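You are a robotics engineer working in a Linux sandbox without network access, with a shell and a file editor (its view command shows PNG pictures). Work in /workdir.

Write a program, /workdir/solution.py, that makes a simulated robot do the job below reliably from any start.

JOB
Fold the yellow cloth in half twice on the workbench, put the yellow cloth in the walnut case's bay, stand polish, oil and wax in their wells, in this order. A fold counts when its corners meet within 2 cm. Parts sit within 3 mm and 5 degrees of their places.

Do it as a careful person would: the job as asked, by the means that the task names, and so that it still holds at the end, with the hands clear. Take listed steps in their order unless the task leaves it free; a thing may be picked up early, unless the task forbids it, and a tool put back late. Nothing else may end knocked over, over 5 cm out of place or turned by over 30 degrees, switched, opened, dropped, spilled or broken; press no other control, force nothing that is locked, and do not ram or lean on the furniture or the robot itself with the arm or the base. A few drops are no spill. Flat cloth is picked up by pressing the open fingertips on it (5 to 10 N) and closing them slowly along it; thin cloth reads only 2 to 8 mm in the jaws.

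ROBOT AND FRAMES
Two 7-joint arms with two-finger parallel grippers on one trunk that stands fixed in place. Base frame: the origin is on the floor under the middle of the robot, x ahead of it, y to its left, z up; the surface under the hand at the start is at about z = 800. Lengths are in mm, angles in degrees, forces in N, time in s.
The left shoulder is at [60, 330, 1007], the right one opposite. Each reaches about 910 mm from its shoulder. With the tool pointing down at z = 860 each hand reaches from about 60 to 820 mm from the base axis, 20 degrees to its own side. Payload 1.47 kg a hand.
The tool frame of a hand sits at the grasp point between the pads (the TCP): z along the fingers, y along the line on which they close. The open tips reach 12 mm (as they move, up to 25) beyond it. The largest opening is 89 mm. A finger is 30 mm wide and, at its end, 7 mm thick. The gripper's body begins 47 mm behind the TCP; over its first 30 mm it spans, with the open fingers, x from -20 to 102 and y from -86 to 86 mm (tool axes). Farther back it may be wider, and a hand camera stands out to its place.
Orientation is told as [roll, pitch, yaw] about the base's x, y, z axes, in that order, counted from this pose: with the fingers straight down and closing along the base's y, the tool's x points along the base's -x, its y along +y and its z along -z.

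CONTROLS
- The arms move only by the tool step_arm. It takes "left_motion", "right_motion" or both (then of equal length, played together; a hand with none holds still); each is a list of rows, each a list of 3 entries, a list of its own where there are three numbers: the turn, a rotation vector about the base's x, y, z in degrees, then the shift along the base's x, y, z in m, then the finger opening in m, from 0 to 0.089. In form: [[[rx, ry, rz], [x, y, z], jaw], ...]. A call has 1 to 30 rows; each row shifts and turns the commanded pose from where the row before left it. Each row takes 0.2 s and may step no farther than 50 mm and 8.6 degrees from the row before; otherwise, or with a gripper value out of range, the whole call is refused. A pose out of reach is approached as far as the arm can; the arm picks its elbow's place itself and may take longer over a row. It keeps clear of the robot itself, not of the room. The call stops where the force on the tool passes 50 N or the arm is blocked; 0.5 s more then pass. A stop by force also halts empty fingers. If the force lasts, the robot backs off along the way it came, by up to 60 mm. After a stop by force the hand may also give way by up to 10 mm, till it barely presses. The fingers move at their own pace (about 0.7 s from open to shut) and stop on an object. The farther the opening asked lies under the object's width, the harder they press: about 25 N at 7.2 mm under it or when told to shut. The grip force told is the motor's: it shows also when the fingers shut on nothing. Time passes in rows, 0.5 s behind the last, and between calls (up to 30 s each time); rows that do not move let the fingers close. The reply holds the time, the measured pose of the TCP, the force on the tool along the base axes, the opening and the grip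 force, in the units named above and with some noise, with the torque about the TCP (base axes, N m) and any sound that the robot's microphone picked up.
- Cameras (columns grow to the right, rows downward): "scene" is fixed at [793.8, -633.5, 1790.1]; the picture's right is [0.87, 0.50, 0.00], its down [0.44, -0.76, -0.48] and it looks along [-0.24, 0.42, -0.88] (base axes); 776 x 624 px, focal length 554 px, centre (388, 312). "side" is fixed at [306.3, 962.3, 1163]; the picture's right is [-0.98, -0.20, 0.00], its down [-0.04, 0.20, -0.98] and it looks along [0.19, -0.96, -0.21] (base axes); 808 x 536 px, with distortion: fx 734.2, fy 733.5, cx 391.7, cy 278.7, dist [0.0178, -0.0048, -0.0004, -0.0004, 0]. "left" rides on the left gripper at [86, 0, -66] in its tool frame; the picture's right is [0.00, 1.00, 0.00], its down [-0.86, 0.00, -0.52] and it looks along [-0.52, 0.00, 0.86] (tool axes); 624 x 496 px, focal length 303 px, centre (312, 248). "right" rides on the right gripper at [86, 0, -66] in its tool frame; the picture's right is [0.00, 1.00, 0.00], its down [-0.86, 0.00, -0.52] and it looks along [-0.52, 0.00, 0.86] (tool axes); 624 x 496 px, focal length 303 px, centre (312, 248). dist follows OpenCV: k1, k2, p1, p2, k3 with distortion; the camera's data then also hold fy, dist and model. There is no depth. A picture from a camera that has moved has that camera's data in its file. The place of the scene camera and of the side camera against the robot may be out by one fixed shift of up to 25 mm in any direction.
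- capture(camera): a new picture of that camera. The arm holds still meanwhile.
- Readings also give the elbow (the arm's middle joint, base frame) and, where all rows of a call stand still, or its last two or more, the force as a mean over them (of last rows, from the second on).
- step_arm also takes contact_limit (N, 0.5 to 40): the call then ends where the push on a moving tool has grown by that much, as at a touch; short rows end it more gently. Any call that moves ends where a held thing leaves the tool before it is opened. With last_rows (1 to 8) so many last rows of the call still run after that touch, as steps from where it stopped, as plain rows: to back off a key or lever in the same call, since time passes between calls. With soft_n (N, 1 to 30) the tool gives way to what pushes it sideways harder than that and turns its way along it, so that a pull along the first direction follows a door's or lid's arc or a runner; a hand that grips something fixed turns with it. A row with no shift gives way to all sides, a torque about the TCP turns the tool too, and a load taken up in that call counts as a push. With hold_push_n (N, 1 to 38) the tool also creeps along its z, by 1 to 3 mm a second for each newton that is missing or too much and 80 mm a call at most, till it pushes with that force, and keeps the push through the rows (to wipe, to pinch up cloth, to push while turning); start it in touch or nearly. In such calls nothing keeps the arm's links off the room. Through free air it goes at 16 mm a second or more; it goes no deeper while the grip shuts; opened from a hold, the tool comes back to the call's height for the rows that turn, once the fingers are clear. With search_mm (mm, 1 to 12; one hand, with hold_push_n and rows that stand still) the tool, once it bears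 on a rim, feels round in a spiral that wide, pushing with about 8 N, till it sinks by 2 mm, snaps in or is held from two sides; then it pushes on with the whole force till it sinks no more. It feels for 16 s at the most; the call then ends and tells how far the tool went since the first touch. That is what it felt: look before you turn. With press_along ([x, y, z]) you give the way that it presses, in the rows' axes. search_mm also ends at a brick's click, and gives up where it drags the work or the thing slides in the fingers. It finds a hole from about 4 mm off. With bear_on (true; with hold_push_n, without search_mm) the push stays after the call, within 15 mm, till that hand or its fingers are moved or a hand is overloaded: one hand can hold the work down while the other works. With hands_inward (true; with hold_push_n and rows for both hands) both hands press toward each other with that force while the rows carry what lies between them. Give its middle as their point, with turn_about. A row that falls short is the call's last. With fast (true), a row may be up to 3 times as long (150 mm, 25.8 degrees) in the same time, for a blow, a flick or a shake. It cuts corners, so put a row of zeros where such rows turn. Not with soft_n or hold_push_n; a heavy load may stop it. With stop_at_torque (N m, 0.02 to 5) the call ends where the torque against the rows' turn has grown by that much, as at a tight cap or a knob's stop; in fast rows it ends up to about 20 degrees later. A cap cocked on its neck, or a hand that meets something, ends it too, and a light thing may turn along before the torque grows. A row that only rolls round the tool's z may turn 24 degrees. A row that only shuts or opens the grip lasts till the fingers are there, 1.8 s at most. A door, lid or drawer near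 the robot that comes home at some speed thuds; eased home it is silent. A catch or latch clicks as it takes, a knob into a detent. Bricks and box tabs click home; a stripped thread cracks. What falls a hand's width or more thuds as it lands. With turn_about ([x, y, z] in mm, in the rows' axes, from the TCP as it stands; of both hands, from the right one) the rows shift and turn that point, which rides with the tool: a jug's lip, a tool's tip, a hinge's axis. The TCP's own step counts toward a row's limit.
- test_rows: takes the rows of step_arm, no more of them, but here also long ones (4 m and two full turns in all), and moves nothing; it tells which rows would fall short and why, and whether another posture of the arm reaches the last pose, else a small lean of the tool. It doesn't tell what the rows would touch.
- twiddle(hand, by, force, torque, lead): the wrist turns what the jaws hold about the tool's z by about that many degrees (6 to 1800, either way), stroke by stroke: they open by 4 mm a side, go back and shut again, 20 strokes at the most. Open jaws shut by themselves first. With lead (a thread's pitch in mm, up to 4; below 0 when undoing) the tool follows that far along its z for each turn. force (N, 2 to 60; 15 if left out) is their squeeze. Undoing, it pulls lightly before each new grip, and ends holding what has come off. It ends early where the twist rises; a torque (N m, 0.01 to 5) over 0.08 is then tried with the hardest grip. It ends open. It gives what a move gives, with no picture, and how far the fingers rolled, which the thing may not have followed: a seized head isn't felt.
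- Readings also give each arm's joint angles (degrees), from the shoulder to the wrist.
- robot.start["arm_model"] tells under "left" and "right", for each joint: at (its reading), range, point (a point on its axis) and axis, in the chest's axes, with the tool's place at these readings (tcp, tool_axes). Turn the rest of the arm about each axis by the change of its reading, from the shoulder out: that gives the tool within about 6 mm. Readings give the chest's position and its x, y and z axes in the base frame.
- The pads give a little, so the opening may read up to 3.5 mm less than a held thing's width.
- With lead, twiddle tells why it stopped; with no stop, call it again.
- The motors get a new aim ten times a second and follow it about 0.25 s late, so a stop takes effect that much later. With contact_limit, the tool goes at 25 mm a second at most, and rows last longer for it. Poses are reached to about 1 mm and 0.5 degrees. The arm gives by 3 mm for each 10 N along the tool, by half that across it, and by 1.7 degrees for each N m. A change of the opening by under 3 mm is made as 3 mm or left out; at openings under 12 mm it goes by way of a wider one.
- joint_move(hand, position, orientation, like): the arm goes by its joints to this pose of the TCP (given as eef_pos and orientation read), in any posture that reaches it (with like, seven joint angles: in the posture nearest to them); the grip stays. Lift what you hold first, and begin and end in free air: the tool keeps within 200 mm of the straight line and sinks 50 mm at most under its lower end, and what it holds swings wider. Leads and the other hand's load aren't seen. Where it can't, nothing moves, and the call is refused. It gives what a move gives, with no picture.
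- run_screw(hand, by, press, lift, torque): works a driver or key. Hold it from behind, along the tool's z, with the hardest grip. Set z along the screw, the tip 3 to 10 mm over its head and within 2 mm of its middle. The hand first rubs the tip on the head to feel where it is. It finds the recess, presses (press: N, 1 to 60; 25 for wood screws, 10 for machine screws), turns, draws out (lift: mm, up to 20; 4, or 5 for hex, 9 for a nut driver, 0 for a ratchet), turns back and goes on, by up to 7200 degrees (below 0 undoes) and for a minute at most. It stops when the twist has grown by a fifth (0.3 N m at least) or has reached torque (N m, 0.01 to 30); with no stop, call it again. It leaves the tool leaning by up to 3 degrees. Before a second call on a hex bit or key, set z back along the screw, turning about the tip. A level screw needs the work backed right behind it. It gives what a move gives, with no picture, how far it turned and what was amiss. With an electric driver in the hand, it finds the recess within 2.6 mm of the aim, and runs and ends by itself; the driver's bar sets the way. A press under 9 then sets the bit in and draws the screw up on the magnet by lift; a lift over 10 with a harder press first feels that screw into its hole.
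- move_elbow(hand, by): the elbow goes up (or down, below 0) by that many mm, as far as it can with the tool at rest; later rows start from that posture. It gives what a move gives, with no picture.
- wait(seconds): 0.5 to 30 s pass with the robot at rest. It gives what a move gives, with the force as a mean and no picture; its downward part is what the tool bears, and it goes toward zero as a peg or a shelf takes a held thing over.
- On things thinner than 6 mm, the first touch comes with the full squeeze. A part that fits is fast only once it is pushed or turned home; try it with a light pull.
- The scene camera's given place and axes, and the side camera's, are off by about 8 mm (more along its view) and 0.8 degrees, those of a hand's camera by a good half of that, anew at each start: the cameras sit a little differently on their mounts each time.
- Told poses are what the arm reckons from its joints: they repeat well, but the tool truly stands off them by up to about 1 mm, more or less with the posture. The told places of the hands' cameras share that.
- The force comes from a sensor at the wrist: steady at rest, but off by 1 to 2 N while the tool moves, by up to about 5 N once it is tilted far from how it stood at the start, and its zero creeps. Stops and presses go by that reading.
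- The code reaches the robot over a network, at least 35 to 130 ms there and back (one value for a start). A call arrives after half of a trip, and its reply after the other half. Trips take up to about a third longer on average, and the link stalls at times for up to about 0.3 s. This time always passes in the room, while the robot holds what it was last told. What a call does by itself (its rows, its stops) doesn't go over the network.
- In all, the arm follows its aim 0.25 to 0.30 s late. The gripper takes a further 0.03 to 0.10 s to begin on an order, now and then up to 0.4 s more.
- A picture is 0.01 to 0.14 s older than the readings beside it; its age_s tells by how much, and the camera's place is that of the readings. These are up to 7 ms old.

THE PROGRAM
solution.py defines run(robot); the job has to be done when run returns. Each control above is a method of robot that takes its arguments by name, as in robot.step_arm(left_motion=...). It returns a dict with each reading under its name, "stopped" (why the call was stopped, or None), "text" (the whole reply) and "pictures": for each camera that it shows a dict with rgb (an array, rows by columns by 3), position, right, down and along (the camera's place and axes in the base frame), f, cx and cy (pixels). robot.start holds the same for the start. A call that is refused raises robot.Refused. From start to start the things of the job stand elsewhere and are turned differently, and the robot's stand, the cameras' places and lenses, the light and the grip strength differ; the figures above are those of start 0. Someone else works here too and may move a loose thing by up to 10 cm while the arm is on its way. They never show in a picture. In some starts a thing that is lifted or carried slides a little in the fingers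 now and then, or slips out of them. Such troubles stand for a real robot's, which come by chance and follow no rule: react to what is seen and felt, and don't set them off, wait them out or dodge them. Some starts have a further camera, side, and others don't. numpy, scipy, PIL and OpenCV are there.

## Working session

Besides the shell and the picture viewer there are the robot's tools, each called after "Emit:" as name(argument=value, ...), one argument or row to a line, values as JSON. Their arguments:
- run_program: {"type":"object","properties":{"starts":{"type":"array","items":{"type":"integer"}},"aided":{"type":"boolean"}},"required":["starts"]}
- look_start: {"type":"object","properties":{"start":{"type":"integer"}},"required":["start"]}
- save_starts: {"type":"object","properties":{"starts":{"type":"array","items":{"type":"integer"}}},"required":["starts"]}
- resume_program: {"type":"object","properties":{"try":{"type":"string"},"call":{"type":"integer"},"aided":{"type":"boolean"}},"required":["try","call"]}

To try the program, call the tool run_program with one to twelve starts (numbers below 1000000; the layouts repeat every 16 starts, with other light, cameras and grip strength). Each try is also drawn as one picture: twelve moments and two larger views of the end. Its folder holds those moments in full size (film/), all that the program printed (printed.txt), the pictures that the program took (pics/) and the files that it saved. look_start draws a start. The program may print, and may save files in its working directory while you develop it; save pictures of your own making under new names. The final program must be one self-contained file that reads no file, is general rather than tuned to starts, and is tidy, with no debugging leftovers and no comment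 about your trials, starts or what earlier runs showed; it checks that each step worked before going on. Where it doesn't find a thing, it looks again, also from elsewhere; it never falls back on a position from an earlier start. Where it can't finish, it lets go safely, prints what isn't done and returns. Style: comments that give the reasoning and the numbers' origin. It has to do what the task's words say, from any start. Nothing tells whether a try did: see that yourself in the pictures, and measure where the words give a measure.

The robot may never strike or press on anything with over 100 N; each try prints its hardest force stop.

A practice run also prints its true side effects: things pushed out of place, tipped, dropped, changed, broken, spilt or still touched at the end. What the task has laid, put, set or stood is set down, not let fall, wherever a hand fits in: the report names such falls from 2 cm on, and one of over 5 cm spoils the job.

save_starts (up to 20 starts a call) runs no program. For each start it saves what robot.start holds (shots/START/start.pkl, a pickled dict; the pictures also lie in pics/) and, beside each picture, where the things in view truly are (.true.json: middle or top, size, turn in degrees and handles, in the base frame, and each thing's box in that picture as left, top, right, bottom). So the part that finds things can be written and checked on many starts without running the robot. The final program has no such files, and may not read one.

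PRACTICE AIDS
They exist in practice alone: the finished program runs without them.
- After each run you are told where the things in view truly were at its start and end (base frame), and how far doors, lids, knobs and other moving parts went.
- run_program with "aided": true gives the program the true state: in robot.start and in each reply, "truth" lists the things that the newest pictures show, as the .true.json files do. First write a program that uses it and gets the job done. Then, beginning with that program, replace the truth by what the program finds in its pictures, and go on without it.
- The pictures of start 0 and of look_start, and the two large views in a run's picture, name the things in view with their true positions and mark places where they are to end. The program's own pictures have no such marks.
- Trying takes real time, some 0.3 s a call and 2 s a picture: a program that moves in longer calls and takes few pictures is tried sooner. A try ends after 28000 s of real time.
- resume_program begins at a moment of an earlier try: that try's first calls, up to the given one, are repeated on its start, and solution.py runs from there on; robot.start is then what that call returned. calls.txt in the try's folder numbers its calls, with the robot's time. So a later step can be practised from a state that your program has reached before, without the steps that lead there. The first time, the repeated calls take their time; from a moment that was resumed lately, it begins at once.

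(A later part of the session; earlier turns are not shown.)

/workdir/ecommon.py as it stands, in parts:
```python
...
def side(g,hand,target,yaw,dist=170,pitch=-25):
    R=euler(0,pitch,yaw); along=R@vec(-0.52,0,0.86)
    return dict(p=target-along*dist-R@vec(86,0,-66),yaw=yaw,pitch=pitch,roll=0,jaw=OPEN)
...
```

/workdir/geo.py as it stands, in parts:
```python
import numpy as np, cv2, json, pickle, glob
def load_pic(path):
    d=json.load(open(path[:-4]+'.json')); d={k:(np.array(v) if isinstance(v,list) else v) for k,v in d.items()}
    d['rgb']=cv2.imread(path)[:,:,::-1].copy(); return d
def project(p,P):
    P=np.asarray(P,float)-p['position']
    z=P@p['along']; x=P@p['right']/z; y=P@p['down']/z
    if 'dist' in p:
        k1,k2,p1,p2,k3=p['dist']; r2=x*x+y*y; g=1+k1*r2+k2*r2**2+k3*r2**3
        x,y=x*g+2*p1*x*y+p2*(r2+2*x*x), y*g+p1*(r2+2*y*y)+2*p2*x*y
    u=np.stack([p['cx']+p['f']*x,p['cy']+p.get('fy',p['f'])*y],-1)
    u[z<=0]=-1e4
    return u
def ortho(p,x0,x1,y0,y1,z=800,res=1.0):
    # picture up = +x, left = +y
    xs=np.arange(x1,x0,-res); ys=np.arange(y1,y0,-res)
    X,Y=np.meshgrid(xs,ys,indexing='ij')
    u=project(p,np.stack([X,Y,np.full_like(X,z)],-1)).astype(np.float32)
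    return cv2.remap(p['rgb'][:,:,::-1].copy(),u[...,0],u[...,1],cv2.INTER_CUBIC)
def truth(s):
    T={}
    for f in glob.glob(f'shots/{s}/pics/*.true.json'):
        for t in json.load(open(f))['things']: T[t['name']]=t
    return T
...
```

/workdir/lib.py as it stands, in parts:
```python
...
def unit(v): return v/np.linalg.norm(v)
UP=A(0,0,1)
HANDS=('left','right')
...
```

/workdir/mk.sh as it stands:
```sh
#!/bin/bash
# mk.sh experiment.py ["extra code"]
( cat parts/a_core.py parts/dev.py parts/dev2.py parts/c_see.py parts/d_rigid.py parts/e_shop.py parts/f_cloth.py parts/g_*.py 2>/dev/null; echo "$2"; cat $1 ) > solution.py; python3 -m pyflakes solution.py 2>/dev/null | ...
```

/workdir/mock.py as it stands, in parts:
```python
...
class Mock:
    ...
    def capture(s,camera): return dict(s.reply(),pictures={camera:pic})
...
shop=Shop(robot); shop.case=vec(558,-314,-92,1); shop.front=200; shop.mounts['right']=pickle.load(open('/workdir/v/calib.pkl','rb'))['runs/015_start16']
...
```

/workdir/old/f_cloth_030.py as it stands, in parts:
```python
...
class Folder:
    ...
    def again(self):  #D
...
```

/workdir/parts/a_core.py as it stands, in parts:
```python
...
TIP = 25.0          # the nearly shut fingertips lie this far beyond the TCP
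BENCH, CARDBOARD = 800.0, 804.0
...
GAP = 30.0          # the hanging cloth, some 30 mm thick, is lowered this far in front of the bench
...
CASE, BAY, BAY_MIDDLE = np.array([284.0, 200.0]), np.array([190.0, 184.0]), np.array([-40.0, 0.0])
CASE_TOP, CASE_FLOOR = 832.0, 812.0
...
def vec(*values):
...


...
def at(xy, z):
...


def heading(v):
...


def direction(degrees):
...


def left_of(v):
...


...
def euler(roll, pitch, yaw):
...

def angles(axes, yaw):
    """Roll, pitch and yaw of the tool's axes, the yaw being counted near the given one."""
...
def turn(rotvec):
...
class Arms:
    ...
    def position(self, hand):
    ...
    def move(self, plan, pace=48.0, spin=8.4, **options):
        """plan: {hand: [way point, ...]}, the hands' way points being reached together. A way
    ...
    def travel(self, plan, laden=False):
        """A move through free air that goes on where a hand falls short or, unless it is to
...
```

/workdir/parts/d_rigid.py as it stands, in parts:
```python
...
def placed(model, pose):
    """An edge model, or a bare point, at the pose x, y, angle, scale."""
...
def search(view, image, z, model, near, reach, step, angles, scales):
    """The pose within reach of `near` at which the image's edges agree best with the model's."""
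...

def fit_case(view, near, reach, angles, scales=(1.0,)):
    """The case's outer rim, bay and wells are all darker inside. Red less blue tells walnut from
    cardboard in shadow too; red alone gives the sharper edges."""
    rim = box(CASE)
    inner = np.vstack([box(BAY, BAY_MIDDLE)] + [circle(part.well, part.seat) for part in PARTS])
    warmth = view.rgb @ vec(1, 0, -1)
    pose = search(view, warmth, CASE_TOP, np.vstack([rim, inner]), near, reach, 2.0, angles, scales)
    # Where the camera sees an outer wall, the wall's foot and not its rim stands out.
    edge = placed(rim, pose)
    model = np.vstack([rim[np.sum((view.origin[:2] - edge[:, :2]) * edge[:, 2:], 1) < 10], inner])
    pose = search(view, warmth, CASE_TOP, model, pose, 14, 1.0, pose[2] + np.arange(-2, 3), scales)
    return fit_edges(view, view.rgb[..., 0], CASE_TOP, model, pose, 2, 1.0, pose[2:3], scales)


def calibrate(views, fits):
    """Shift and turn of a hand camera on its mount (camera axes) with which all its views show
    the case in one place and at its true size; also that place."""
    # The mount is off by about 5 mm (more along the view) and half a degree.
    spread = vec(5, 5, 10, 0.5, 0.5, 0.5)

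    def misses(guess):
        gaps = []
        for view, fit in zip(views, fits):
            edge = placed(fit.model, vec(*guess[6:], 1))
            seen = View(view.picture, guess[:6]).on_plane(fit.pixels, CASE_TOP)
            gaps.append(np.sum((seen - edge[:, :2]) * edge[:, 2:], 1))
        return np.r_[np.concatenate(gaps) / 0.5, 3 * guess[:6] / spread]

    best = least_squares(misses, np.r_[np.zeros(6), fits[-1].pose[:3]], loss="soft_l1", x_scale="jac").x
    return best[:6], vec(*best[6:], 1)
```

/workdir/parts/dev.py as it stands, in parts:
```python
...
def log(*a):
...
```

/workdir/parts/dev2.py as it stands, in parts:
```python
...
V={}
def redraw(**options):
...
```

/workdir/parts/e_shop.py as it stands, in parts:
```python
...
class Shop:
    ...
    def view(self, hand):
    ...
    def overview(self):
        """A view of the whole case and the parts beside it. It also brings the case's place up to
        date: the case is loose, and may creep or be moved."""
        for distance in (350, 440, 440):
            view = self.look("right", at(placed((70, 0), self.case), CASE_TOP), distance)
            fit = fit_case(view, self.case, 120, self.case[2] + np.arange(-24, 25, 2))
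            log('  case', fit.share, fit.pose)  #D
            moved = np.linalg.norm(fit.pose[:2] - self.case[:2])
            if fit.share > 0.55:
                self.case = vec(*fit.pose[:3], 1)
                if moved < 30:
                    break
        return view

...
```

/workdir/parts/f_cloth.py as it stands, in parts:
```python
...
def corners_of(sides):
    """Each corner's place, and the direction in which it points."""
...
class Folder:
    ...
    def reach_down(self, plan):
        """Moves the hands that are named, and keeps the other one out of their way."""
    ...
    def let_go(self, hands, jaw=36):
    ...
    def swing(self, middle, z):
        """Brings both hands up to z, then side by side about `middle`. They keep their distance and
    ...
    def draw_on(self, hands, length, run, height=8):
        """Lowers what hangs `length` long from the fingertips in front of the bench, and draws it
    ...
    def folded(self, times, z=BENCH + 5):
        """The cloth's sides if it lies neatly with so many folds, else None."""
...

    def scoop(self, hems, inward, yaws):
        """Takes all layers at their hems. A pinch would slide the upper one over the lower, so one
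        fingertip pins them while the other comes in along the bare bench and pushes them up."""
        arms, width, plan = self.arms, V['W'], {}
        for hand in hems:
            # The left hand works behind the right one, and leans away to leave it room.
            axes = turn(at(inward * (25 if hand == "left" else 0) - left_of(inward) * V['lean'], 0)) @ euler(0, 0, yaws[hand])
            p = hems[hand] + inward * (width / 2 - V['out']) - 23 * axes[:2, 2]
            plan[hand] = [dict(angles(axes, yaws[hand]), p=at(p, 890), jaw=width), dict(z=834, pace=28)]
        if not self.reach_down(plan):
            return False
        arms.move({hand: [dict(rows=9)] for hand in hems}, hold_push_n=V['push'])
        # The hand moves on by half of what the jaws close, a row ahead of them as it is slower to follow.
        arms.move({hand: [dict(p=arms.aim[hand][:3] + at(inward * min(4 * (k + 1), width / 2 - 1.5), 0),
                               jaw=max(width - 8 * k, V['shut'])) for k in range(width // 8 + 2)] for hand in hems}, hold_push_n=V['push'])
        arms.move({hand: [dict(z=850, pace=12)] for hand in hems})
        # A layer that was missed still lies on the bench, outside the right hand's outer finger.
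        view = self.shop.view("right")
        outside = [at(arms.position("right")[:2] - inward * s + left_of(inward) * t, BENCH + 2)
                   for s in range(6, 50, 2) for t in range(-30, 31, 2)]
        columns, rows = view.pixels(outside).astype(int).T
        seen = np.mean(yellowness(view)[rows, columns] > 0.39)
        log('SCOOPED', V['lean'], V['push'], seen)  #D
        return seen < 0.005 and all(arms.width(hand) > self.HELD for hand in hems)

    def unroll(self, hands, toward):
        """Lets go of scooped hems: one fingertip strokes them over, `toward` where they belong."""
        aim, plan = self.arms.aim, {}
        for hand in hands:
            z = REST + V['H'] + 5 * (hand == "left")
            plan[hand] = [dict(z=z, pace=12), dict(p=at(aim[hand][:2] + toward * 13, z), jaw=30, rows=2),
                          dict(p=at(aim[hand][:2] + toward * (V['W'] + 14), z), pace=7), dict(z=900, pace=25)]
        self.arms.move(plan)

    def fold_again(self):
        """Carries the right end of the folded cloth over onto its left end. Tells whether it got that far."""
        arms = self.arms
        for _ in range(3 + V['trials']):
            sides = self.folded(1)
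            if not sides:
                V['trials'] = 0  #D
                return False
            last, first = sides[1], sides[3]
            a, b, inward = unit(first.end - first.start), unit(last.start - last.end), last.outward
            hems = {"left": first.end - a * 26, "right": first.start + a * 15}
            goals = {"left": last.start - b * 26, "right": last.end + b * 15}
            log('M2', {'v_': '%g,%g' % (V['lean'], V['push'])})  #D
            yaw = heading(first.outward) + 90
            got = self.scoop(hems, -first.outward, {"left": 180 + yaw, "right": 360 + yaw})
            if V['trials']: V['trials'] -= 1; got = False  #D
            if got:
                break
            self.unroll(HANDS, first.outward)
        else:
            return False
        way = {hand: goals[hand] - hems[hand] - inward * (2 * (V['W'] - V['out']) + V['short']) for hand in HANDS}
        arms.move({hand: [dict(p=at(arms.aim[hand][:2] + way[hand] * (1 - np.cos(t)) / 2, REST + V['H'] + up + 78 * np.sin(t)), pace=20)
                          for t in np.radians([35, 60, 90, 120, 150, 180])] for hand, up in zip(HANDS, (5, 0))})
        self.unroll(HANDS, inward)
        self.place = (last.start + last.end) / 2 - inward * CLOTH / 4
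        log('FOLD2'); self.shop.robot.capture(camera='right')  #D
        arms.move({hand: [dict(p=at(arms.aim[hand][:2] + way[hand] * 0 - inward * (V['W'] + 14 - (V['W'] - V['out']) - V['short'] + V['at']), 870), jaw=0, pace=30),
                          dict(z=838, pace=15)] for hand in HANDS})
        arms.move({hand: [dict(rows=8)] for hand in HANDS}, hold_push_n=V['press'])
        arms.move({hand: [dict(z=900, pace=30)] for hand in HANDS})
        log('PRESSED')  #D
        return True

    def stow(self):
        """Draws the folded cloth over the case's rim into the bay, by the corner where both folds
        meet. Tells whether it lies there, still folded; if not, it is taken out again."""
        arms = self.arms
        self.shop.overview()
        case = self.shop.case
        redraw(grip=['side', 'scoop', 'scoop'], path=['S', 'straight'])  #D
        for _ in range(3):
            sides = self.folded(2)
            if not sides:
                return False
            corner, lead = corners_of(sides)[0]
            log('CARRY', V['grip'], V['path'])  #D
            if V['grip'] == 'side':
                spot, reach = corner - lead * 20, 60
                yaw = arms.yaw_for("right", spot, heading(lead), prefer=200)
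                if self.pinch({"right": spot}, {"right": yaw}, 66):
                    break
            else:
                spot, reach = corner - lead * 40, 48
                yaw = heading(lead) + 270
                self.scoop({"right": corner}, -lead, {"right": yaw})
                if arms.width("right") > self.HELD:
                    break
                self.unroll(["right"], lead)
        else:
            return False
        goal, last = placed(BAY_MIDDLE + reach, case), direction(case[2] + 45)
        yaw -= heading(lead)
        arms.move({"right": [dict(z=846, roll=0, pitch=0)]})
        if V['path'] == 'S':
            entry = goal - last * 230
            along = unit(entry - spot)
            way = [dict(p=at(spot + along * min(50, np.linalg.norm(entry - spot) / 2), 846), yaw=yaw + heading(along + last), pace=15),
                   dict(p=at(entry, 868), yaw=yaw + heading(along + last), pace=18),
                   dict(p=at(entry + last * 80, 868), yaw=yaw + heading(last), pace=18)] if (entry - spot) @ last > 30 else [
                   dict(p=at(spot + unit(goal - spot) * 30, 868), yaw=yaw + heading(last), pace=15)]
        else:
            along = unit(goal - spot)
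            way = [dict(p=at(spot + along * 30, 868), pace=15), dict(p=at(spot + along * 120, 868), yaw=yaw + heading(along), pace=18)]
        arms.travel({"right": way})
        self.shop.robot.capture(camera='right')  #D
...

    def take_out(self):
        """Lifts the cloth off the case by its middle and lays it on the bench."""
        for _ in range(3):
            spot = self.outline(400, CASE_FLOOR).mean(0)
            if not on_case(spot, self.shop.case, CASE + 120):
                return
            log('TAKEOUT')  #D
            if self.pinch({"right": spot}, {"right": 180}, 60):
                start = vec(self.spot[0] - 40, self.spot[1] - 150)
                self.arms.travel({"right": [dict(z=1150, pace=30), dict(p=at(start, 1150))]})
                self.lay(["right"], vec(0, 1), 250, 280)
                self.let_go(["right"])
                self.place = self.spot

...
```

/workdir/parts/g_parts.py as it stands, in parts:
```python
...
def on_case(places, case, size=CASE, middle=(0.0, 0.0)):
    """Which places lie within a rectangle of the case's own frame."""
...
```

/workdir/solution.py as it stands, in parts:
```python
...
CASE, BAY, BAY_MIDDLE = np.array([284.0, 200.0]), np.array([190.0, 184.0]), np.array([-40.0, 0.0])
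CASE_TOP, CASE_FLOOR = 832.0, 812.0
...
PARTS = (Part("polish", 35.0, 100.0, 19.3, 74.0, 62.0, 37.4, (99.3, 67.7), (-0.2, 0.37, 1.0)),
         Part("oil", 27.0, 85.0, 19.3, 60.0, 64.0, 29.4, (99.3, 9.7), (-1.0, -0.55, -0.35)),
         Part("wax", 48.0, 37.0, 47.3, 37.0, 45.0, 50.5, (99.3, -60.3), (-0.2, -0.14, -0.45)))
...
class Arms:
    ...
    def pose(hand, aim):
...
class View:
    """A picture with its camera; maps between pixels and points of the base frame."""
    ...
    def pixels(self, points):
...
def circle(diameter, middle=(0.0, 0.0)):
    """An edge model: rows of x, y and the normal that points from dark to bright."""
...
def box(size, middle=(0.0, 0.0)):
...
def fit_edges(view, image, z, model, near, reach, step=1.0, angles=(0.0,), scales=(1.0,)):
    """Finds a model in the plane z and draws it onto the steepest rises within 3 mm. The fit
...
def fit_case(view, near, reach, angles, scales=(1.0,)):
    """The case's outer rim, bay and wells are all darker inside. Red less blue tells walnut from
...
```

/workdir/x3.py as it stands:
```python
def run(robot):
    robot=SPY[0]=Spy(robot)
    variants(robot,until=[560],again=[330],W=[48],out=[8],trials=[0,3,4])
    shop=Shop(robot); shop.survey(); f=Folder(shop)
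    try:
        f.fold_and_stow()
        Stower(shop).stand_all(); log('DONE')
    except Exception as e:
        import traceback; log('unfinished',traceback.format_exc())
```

View /workdir/v/a.png

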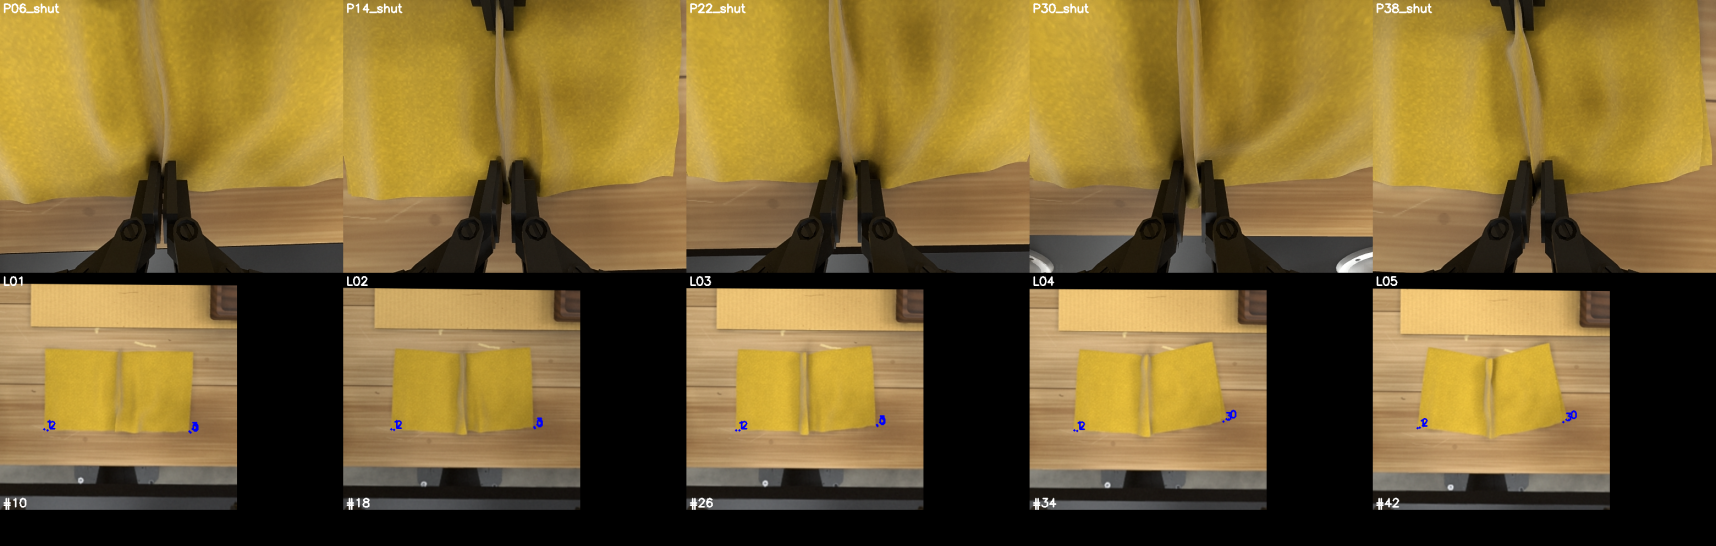

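```bash
cd /workdir && cp parts/f_cloth.py old/f_cloth_048.py && python3 - <<'E'
s=open('parts/f_cloth.py').read()
a=s.index("    def unroll("); b=s.index("    def stow(")
s=s[:a]+'''    def fold_again(self):
        """Lifts the folded cloth by the middles of its hems and its spine, and draws both halves
        onto the bench together. Tells whether that went as planned."""
        arms, sides = self.arms, self.folded(1)
        if not sides:
            return False
        spine, hem = ((side.start + side.end) / 2 for side in sides[::2])
        along, plan = unit(spine - hem), {}
        yaw = 180 + heading(along)
        redraw(mode=[(25, 0), (25, 0), (14, -7)], W=[30, 34], push=[12, 18], double=[0, 0, 1])  #D
        log('M2', {'v_': '%s,%g,%g,%g' % (V['mode'][0], V['W'], V['push'], V['double'])})  #D
        for hand, spot, lean in (("left", hem + along * V['mode'][1] - left_of(along) * 1, V['mode'][0]), ("right", spine - along * 5, -max(15, 34 - V['mode'][0]))):
            axes = turn(at(-left_of(along) * lean, 0)) @ euler(0, 0, yaw)
            p = at(spot, BENCH) - TIP * axes[:, 2] + np.sign(lean) * 15 * axes[:, 0]
            plan[hand] = [dict(angles(axes, yaw), p=p + UP * 60, jaw=V['W']), dict(p=p - axes[:, 2] * 8, pace=25)]
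        if not self.reach_down(plan):
            return False
        arms.move({hand: [dict(rows=7)] for hand in HANDS}, hold_push_n=V['push'])
        for k in range(3):
            arms.move({hand: [dict(jaw=0, rows=2)] for hand in HANDS}, hold_push_n=V['push'])
            log('SHUT', [(arms.width(h), int(arms.now[h + '_grasp_force'])) for h in HANDS])  #D
            if arms.width("left") > 2.5 and k >= V['double'] or k == 2:
                break
            arms.move({hand: [dict(z=arms.position(hand)[2] + 8, pace=8)] for hand in HANDS})
            arms.move({"left": [dict(jaw=24, rows=2), dict(p=plan["left"][1]["p"], pace=8)]})
            arms.move({"left": [dict(rows=6)]}, hold_push_n=6)
            arms.move({"left": [dict(jaw=0, rows=2)]}, hold_push_n=6)
            log('SHUT2', [(arms.width(h), int(arms.now[h + '_grasp_force'])) for h in HANDS])  #D
            break
        arms.move({hand: [dict(z=880, pace=15)] for hand in HANDS})
        log('UP', [(arms.width(h), int(arms.now[h + '_grasp_force'])) for h in HANDS]); self.shop.robot.capture(camera='left')  #D
        if not self.swing(vec(self.shop.front - GAP, np.clip(self.edge + 90, 0, 40)), 985):
            return False
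        self.draw_on(HANDS, 130, GAP + 195, 12)
        self.let_go(HANDS)
        self.place = np.mean(self.held, 0) - vec(60, 0)
        log('FOLD2')  #D
        return True

'''+s[b:]
a=s.index("    def scoop("); b=s.index("    def fold_again(")
s=s[:a]+'''    def scoop(self, corner, outward):
        """Takes all layers at a corner with the right hand. A pinch would slide the upper ones over the
        lower, so one fingertip pins them while the other comes in along the bare bench and pushes
        them up. Tells whether the hand holds them."""
        arms, width, yaw = self.arms, 48, heading(outward) + 270
        # The hand leans just enough for the outer fingertip to reach the bench.
        axes = turn(at(left_of(outward) * 2.5, 0)) @ euler(0, 0, yaw)
        p = corner - outward * (width / 2 - 8) - 23 * axes[:2, 2]
        if not self.reach_down({"right": [dict(angles(axes, yaw), p=at(p, 890), jaw=width), dict(z=834, pace=28)]}):
            return False
        arms.move({"right": [dict(rows=9)]}, hold_push_n=14)
        # The hand moves on by half of what the jaws close, a row ahead of them as it is slower to follow.
        arms.move({"right": [dict(p=arms.aim["right"][:3] - at(outward * min(4 * (k + 1), width / 2 - 1.5), 0),
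                                  jaw=max(width - 8 * k, 0)) for k in range(width // 8 + 2)]}, hold_push_n=14)
        arms.move({"right": [dict(z=848, pace=12)]})
        return arms.width("right") > self.HELD

    def unroll(self, outward, floor):
        """Lets go of a scooped corner: one fingertip strokes it over, to where it belongs."""
        start = self.arms.aim["right"][:2].copy()
        self.arms.move({"right": [dict(z=floor + TIP + 6, pace=5)]}, contact_limit=6)
        self.arms.move({"right": [dict(p=at(start + outward * 9, floor + TIP + 6), jaw=22, rows=2),
                                  dict(p=at(start + outward * 16, floor + TIP + 24), pace=7),
                                  dict(p=at(start + outward * 50, floor + TIP + 24), pace=7), dict(z=900, pace=25)]})

'''+s[b:]
a=s.index("    def stow("); b=s.index("    def take_out(")
s=s[:a]+'''    def stow(self):
        """Draws the folded cloth over the case's rim into the bay, by the corner where both folds
        meet. Tells whether it lies there, still folded; if not, it is taken out again."""
        arms = self.arms
        for _ in range(3):
            sides = self.folded(2)
            if not sides:
                return False
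            self.shop.overview()
            corner, lead = corners_of(sides)[0]
            log('CARRY')  #D
            if self.scoop(corner, lead):
                break
            self.unroll(lead, BENCH)
        else:
            return False
        case, start = self.shop.case, arms.aim["right"][:2].copy()
        goal, last = placed(BAY_MIDDLE + 48, case), direction(case[2] + 45)
        along = unit(goal - start)
        arms.travel({"right": [dict(z=846, roll=0, pitch=0), dict(p=at(start + along * 30, 868), pace=15),
                               dict(p=at(start + along * 120, 868), yaw=270 + heading(along), pace=18),
                               dict(p=at(goal - last * 40, 868), pace=18),
                               dict(p=at(goal, 862), yaw=270 + heading(last), pace=10)]})
        self.unroll(last, CASE_FLOOR)
        self.place = placed(BAY_MIDDLE, case)
        self.shop.overview()
        log('STOWED')  #D
        sides = self.folded(2, CASE_FLOOR + 6)
        if sides and on_case(np.array([side.start for side in sides]), self.shop.case, BAY + 6, BAY_MIDDLE).all():
            if arms.now['time'] > V['again']: return True  #D
        self.take_out()
        return False

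'''+s[b:]
open('parts/f_cloth.py','w').write(s)
E
ls runs/034_start171/pics | tail -32 | head -8; cat lib.py | head -30; grep -n "survey" runs/034_start171/log.txt; cat mock.py | head -40; cat m1.py
```

```text
301_right.json
301_right.png
303_right.json
303_right.png
307_right.json
307_right.png
309_right.json
309_right.png
import numpy as np, cv2, time
from scipy.spatial.transform import Rotation as Rot
R0=np.diag([-1.,1.,-1.])
def rot(roll=0,pitch=0,yaw=0): return Rot.from_euler('xyz',[roll,pitch,yaw],degrees=True).as_matrix()@R0
def rv(v): return Rot.from_rotvec(v,degrees=True).as_matrix()
def A(*a): return np.array(a,float)
def unit(v): return v/np.linalg.norm(v)
UP=A(0,0,1)
HANDS=('left','right')
class Rig:
    def __init__(s,robot):
        s.r=robot; s.last=robot.start
        s.jaw={h:(89 if s.last[h+'_gripper_width']>85 else (0 if s.last[h+'_grasp_force']>=3 or s.last[h+'_gripper_width']<8 else s.last[h+'_gripper_width'])) for h in HANDS}
        s.cmd={}; s.rebase(); s.T={}; s.note(robot.start)
    def note(s,r):
        for x in r.get('truth',[]): s.T[x['name']]=x
    def rebase(s,hands=HANDS):
        for h in hands: s.cmd[h]=(s.pos(h),s.R(h))
    def pos(s,h): return np.array(s.last[h+'_eef_pos'],float)
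    def R(s,h): return rot(*s.last[h+'_orientation'])
    def rows(s,h,way,speed,turn):
        (p,R),j=s.cmd[h],s.jaw[h]; out=[]
        for w in way:
            p1=p if w[0] is None else np.array(w[0],float); R1=R if len(w)<2 or w[1] is None else w[1]; j1=j if len(w)<3 or w[2] is None else w[2]
            d=Rot.from_matrix(R1@R.T).as_rotvec(degrees=True)
            roll=np.linalg.norm(np.cross(d,R[:,2]))<0.01*np.linalg.norm(d) and np.linalg.norm(p1-p)<0.01
            n=w[3] if len(w)>3 else int(max(1,np.ceil(np.linalg.norm(p1-p)/speed),np.ceil(np.linalg.norm(d)/(turn*2.5 if roll else turn))))
            for i in range(n): out.append([list(d/n),list((p1-p)/n/1000),max(0,(j+(j1-j)*(i+1)/n)/1000)])
            p,R,j=p1,R1,j1
        s.jaw[h]=j; s.cmd[h]=(p,R)
11:survey 4 [-0.9, 1.7, 11.8, -0.0, 0.4, -0.1] [627.0, -216.9, -91.6, 1.0] 254.0 [np.float64(0.9), np.float64(0.99), np.float64(0.91), np.float64(0.78)]
import pickle,glob,os,sys,numpy as np,geo
src=open('/workdir/solution.py').read(); os.makedirs('/tmp/mock',exist_ok=True)
start=pickle.load(open(sorted(glob.glob('/workdir/shots/*/start.pkl'))[0],'rb'))
pic=geo.load_pic(sorted(glob.glob('/workdir/runs/015_start16/pics/*right.png'))[-1])
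os.chdir('/tmp/mock'); exec(src)
class Mock:
    class Refused(Exception): pass
    def __init__(s):
        s.start=start; s.st={k:v for k,v in start.items() if k!='pictures'}; s.held=4.0
        s.P={h:[vec(*start[h+'_eef_pos']),euler(*start[h+'_orientation'])] for h in HANDS}
    def reply(s): return dict(s.st,stopped=None,text='')
    def step_arm(s,**kw):
        for h in HANDS:
            R=kw.get(h+'_motion',[]); assert len(R)<=30
            for t,d,j in R:
                k=3 if kw.get('fast') else 1
                assert np.linalg.norm(t)<=8.6*k and np.linalg.norm(d)<=0.05*k and 0<=j<=0.089,(t,d,j)
                s.P[h]=[s.P[h][0]+vec(*d)*1000,turn(t)@s.P[h][1]]; s.st[h+'_gripper_width']=round(max(j*1000,s.held),1)
            s.st[h+'_eef_pos']=s.P[h][0].round(1).tolist(); s.st[h+'_orientation']=Rotation.from_matrix(s.P[h][1]@DOWN).as_euler('xyz',degrees=True).round(1).tolist()
        s.st['time']+=0.2*max(len(kw.get(h+'_motion',[])) for h in HANDS)+0.5
        return s.reply()
    def wait(s,seconds): return s.reply()
    def capture(s,camera): return dict(s.reply(),pictures={camera:pic})
def rect(c,a,b,ang=0):
    m=np.zeros((900,900),np.uint8); G=Grid(c,449.5); d=direction(ang); e=left_of(d)
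    cv2.fillPoly(m,[G.cells([vec(*c)+d*a/2*i+e*b/2*j for i,j in ((1,1),(1,-1),(-1,-1),(-1,1))]).astype(np.int32)],1); return evenly(outlines(G,m)[0])
m=Mock(); robot=SPY[0]=Spy(m); variants(robot,until=[0])
shop=Shop(robot); shop.case=vec(558,-314,-92,1); shop.front=200; shop.mounts['right']=pickle.load(open('/workdir/v/calib.pkl','rb'))['runs/015_start16']
exec(open('/workdir/'+sys.argv[1]).read())
V.update(W=48,out=8,trials=1,again=0); _RNG[0]=np.random.default_rng()
f=Folder(shop); rim=rect(f.spot,289,289,5)
for i in range(8):
    sc,sp,out=f.best_tips(rim,tips(rim),3); f.shake_out(sp,out,False); f.held=[]
    f.shake_out(*f.best_hem(four_sides(rim),3),True); f.held=[]
f.hang(tips(rim)[0]); f.smooth_all(corners_of(four_sides(rim)))
f.tug(four_sides(rim),30); print(f.fold_once(four_sides(rim))); f.take_back(HANDS)
f.outline=lambda *a: rect((380,0),147,289,2); print(f.fold_again())
shop.overview=lambda: None
f.outline=lambda *a: rect((380,70),147,147,2) if len(a)<2 or a[1]<810 else rect((556,-274),147,147,2); print(f.stow())
f.take_out()
for d in (120,170,200,230,700,800):
    p=SHOULDER['left']*vec(1,1,0)+vec(d,0,825); ax=leaned('left',p,DOWN); print(d,ax[:,2].round(2),stretch('left',p,ax).round())
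```

```bash
cd /workdir && ./mk.sh x3.py && cat > t21.py <<'E'
import geo,glob,os
src=open('solution.py').read(); os.chdir('/tmp'); exec(src); os.chdir('/workdir')
mount=vec(-0.9,1.7,11.8,0,0.4,-0.1); case=vec(627.7,-216.8,-91.6,1)
for f in sorted(glob.glob('runs/034_start171/pics/*right.png'))[-14:]:
    v=View(geo.load_pic(f),mount)
    if abs(v.origin[2]-1182)>25: continue
    fit=fit_case(v,case,120,case[2]+np.arange(-24,25,2))
    rim=box(CASE); inner=np.vstack([box(BAY,BAY_MIDDLE)]+[circle(p.well,p.seat) for p in PARTS]); edge=placed(rim,case)
    model=np.vstack([rim[np.sum((v.origin[:2]-edge[:,:2])*edge[:,2:],1)<10],inner])
    f2=fit_edges(v,v.rgb[...,0],CASE_TOP,model,case,2,1.0,case[2:3])
    print(f[-13:],round(fit.share,2),fit.pose.round(1),round(f2.share,2),f2.pose.round(1)); last=(v,fit,f2,model)
v,fit,f2,model=last; im=cv2.resize(v.rgb[:,:,::-1],None,fx=2,fy=2)
for ft,c in ((fit,(0,0,255)),(f2,(0,255,0))):
    e=placed(model,ft.pose)
    for p in v.pixels(np.c_[e[:,:2],np.full(len(e),832)]): cv2.circle(im,tuple((p*2).astype(int)),1,c,-1)
cv2.imwrite('v/a.png',im[100:800,100:1000])
E
python3 t21.py; python3 mock.py m1.py | head -4
```

```text
307_right.png 0.64 [ 628.7 -223.6  -91.5    1. ] 0.71 [ 628.8 -216.7  -91.6    1. ]
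315_right.png 0.63 [ 627.7 -223.2  -91.7    1. ] 0.69 [ 627.9 -216.3  -91.7    1. ]
323_right.png 0.73 [ 628.8 -215.7  -91.5    1. ] 0.73 [ 628.8 -215.7  -91.5    1. ]
339_right.png 0.63 [ 628.5 -221.3  -91.5    1. ] 0.72 [ 628.6 -214.6  -91.6    1. ]
347_right.png 0.65 [ 628.  -222.7  -91.7    1. ] 0.73 [ 628.1 -215.9  -91.7    1. ]
True
True
True
120 [-0.39  0.   -0.92] 165.0
```

View /workdir/v/a.png

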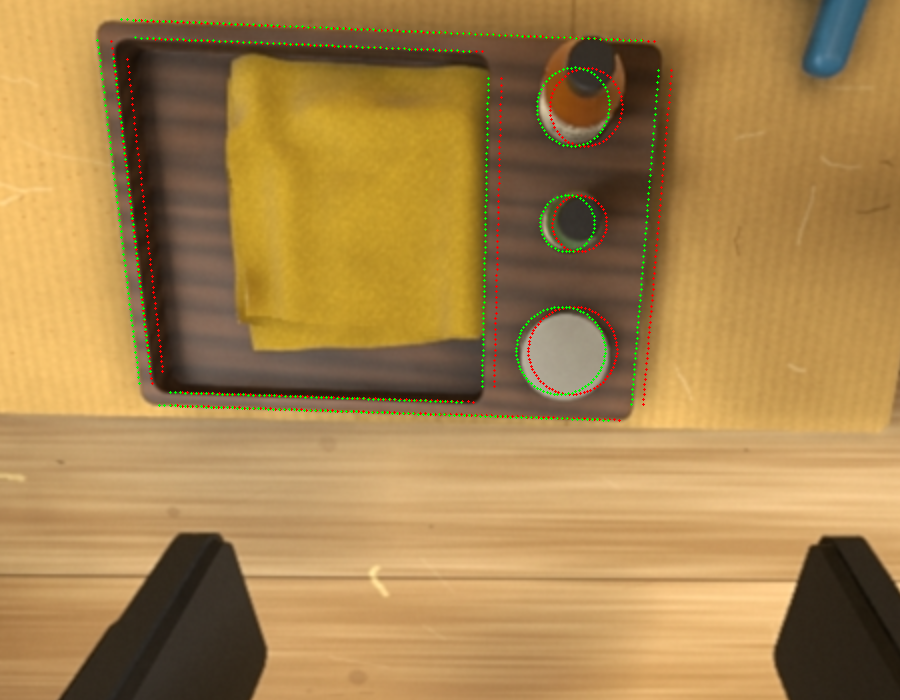

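```bash
cd /workdir && python3 - <<'E'
s=open('parts/d_rigid.py').read()
a=s.index("def fit_case("); b=s.index("def calibrate(")
s=s[:a]+'''def case_edges(view=None, pose=None):
    """The case's outer rim, bay and wells, which are all darker inside. Where the view shows an
    outer wall, the wall's foot and not its rim stands out, so that side is left out."""
    rim = box(CASE)
    if view:
        edge = placed(rim, pose)
        rim = rim[np.sum((view.origin[:2] - edge[:, :2]) * edge[:, 2:], 1) < 10]
    return np.vstack([rim, box(BAY, BAY_MIDDLE)] + [circle(part.well, part.seat) for part in PARTS])


def refit_case(view, pose, scales=(1.0,)):
    return fit_edges(view, view.rgb[..., 0], CASE_TOP, case_edges(view, pose), pose, 2, 1.0, pose[2:3], scales)


def fit_case(view, near, reach, angles, scales=(1.0,)):
    """Red less blue tells walnut from cardboard in shadow too; red alone gives the sharper edges."""
    warmth = view.rgb @ vec(1, 0, -1)
    pose = search(view, warmth, CASE_TOP, case_edges(), near, reach, 2.0, angles, scales)
    pose = search(view, warmth, CASE_TOP, case_edges(view, pose), pose, 14, 1.0, pose[2] + np.arange(-2, 3), scales)
    return refit_case(view, pose, scales)


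'''+s[b:]
open('parts/d_rigid.py','w').write(s)
s=open('parts/e_shop.py').read()
s=s.replace('''            fit = fit_case(view, self.case, 120, self.case[2] + np.arange(-24, 25, 2))
''','''            # A filled case shows fewer edges, and a wide search may slip by one wall's thickness.
            fit = max(refit_case(view, self.case), fit_case(view, self.case, 120, self.case[2] + np.arange(-24, 25, 2)),
                      key=lambda fit: fit.share)
''')
open('parts/e_shop.py','w').write(s)
E
sed -i 's/BAY_MIDDLE + 48/BAY_MIDDLE + 42/' parts/f_cloth.py
sed -i 's/variants(robot,until=\[560\].*/variants(robot,until=[470],again=[330])/' x3.py; ./mk.sh x3.py; python3 t21.py | head -2; python3 mock.py m1.py | head -3
```

```text
307_right.png 0.64 [ 628.7 -223.6  -91.5    1. ] 0.71 [ 628.8 -216.7  -91.6    1. ]
315_right.png 0.63 [ 627.7 -223.2  -91.7    1. ] 0.69 [ 627.9 -216.3  -91.7    1. ]
True
True
True
```

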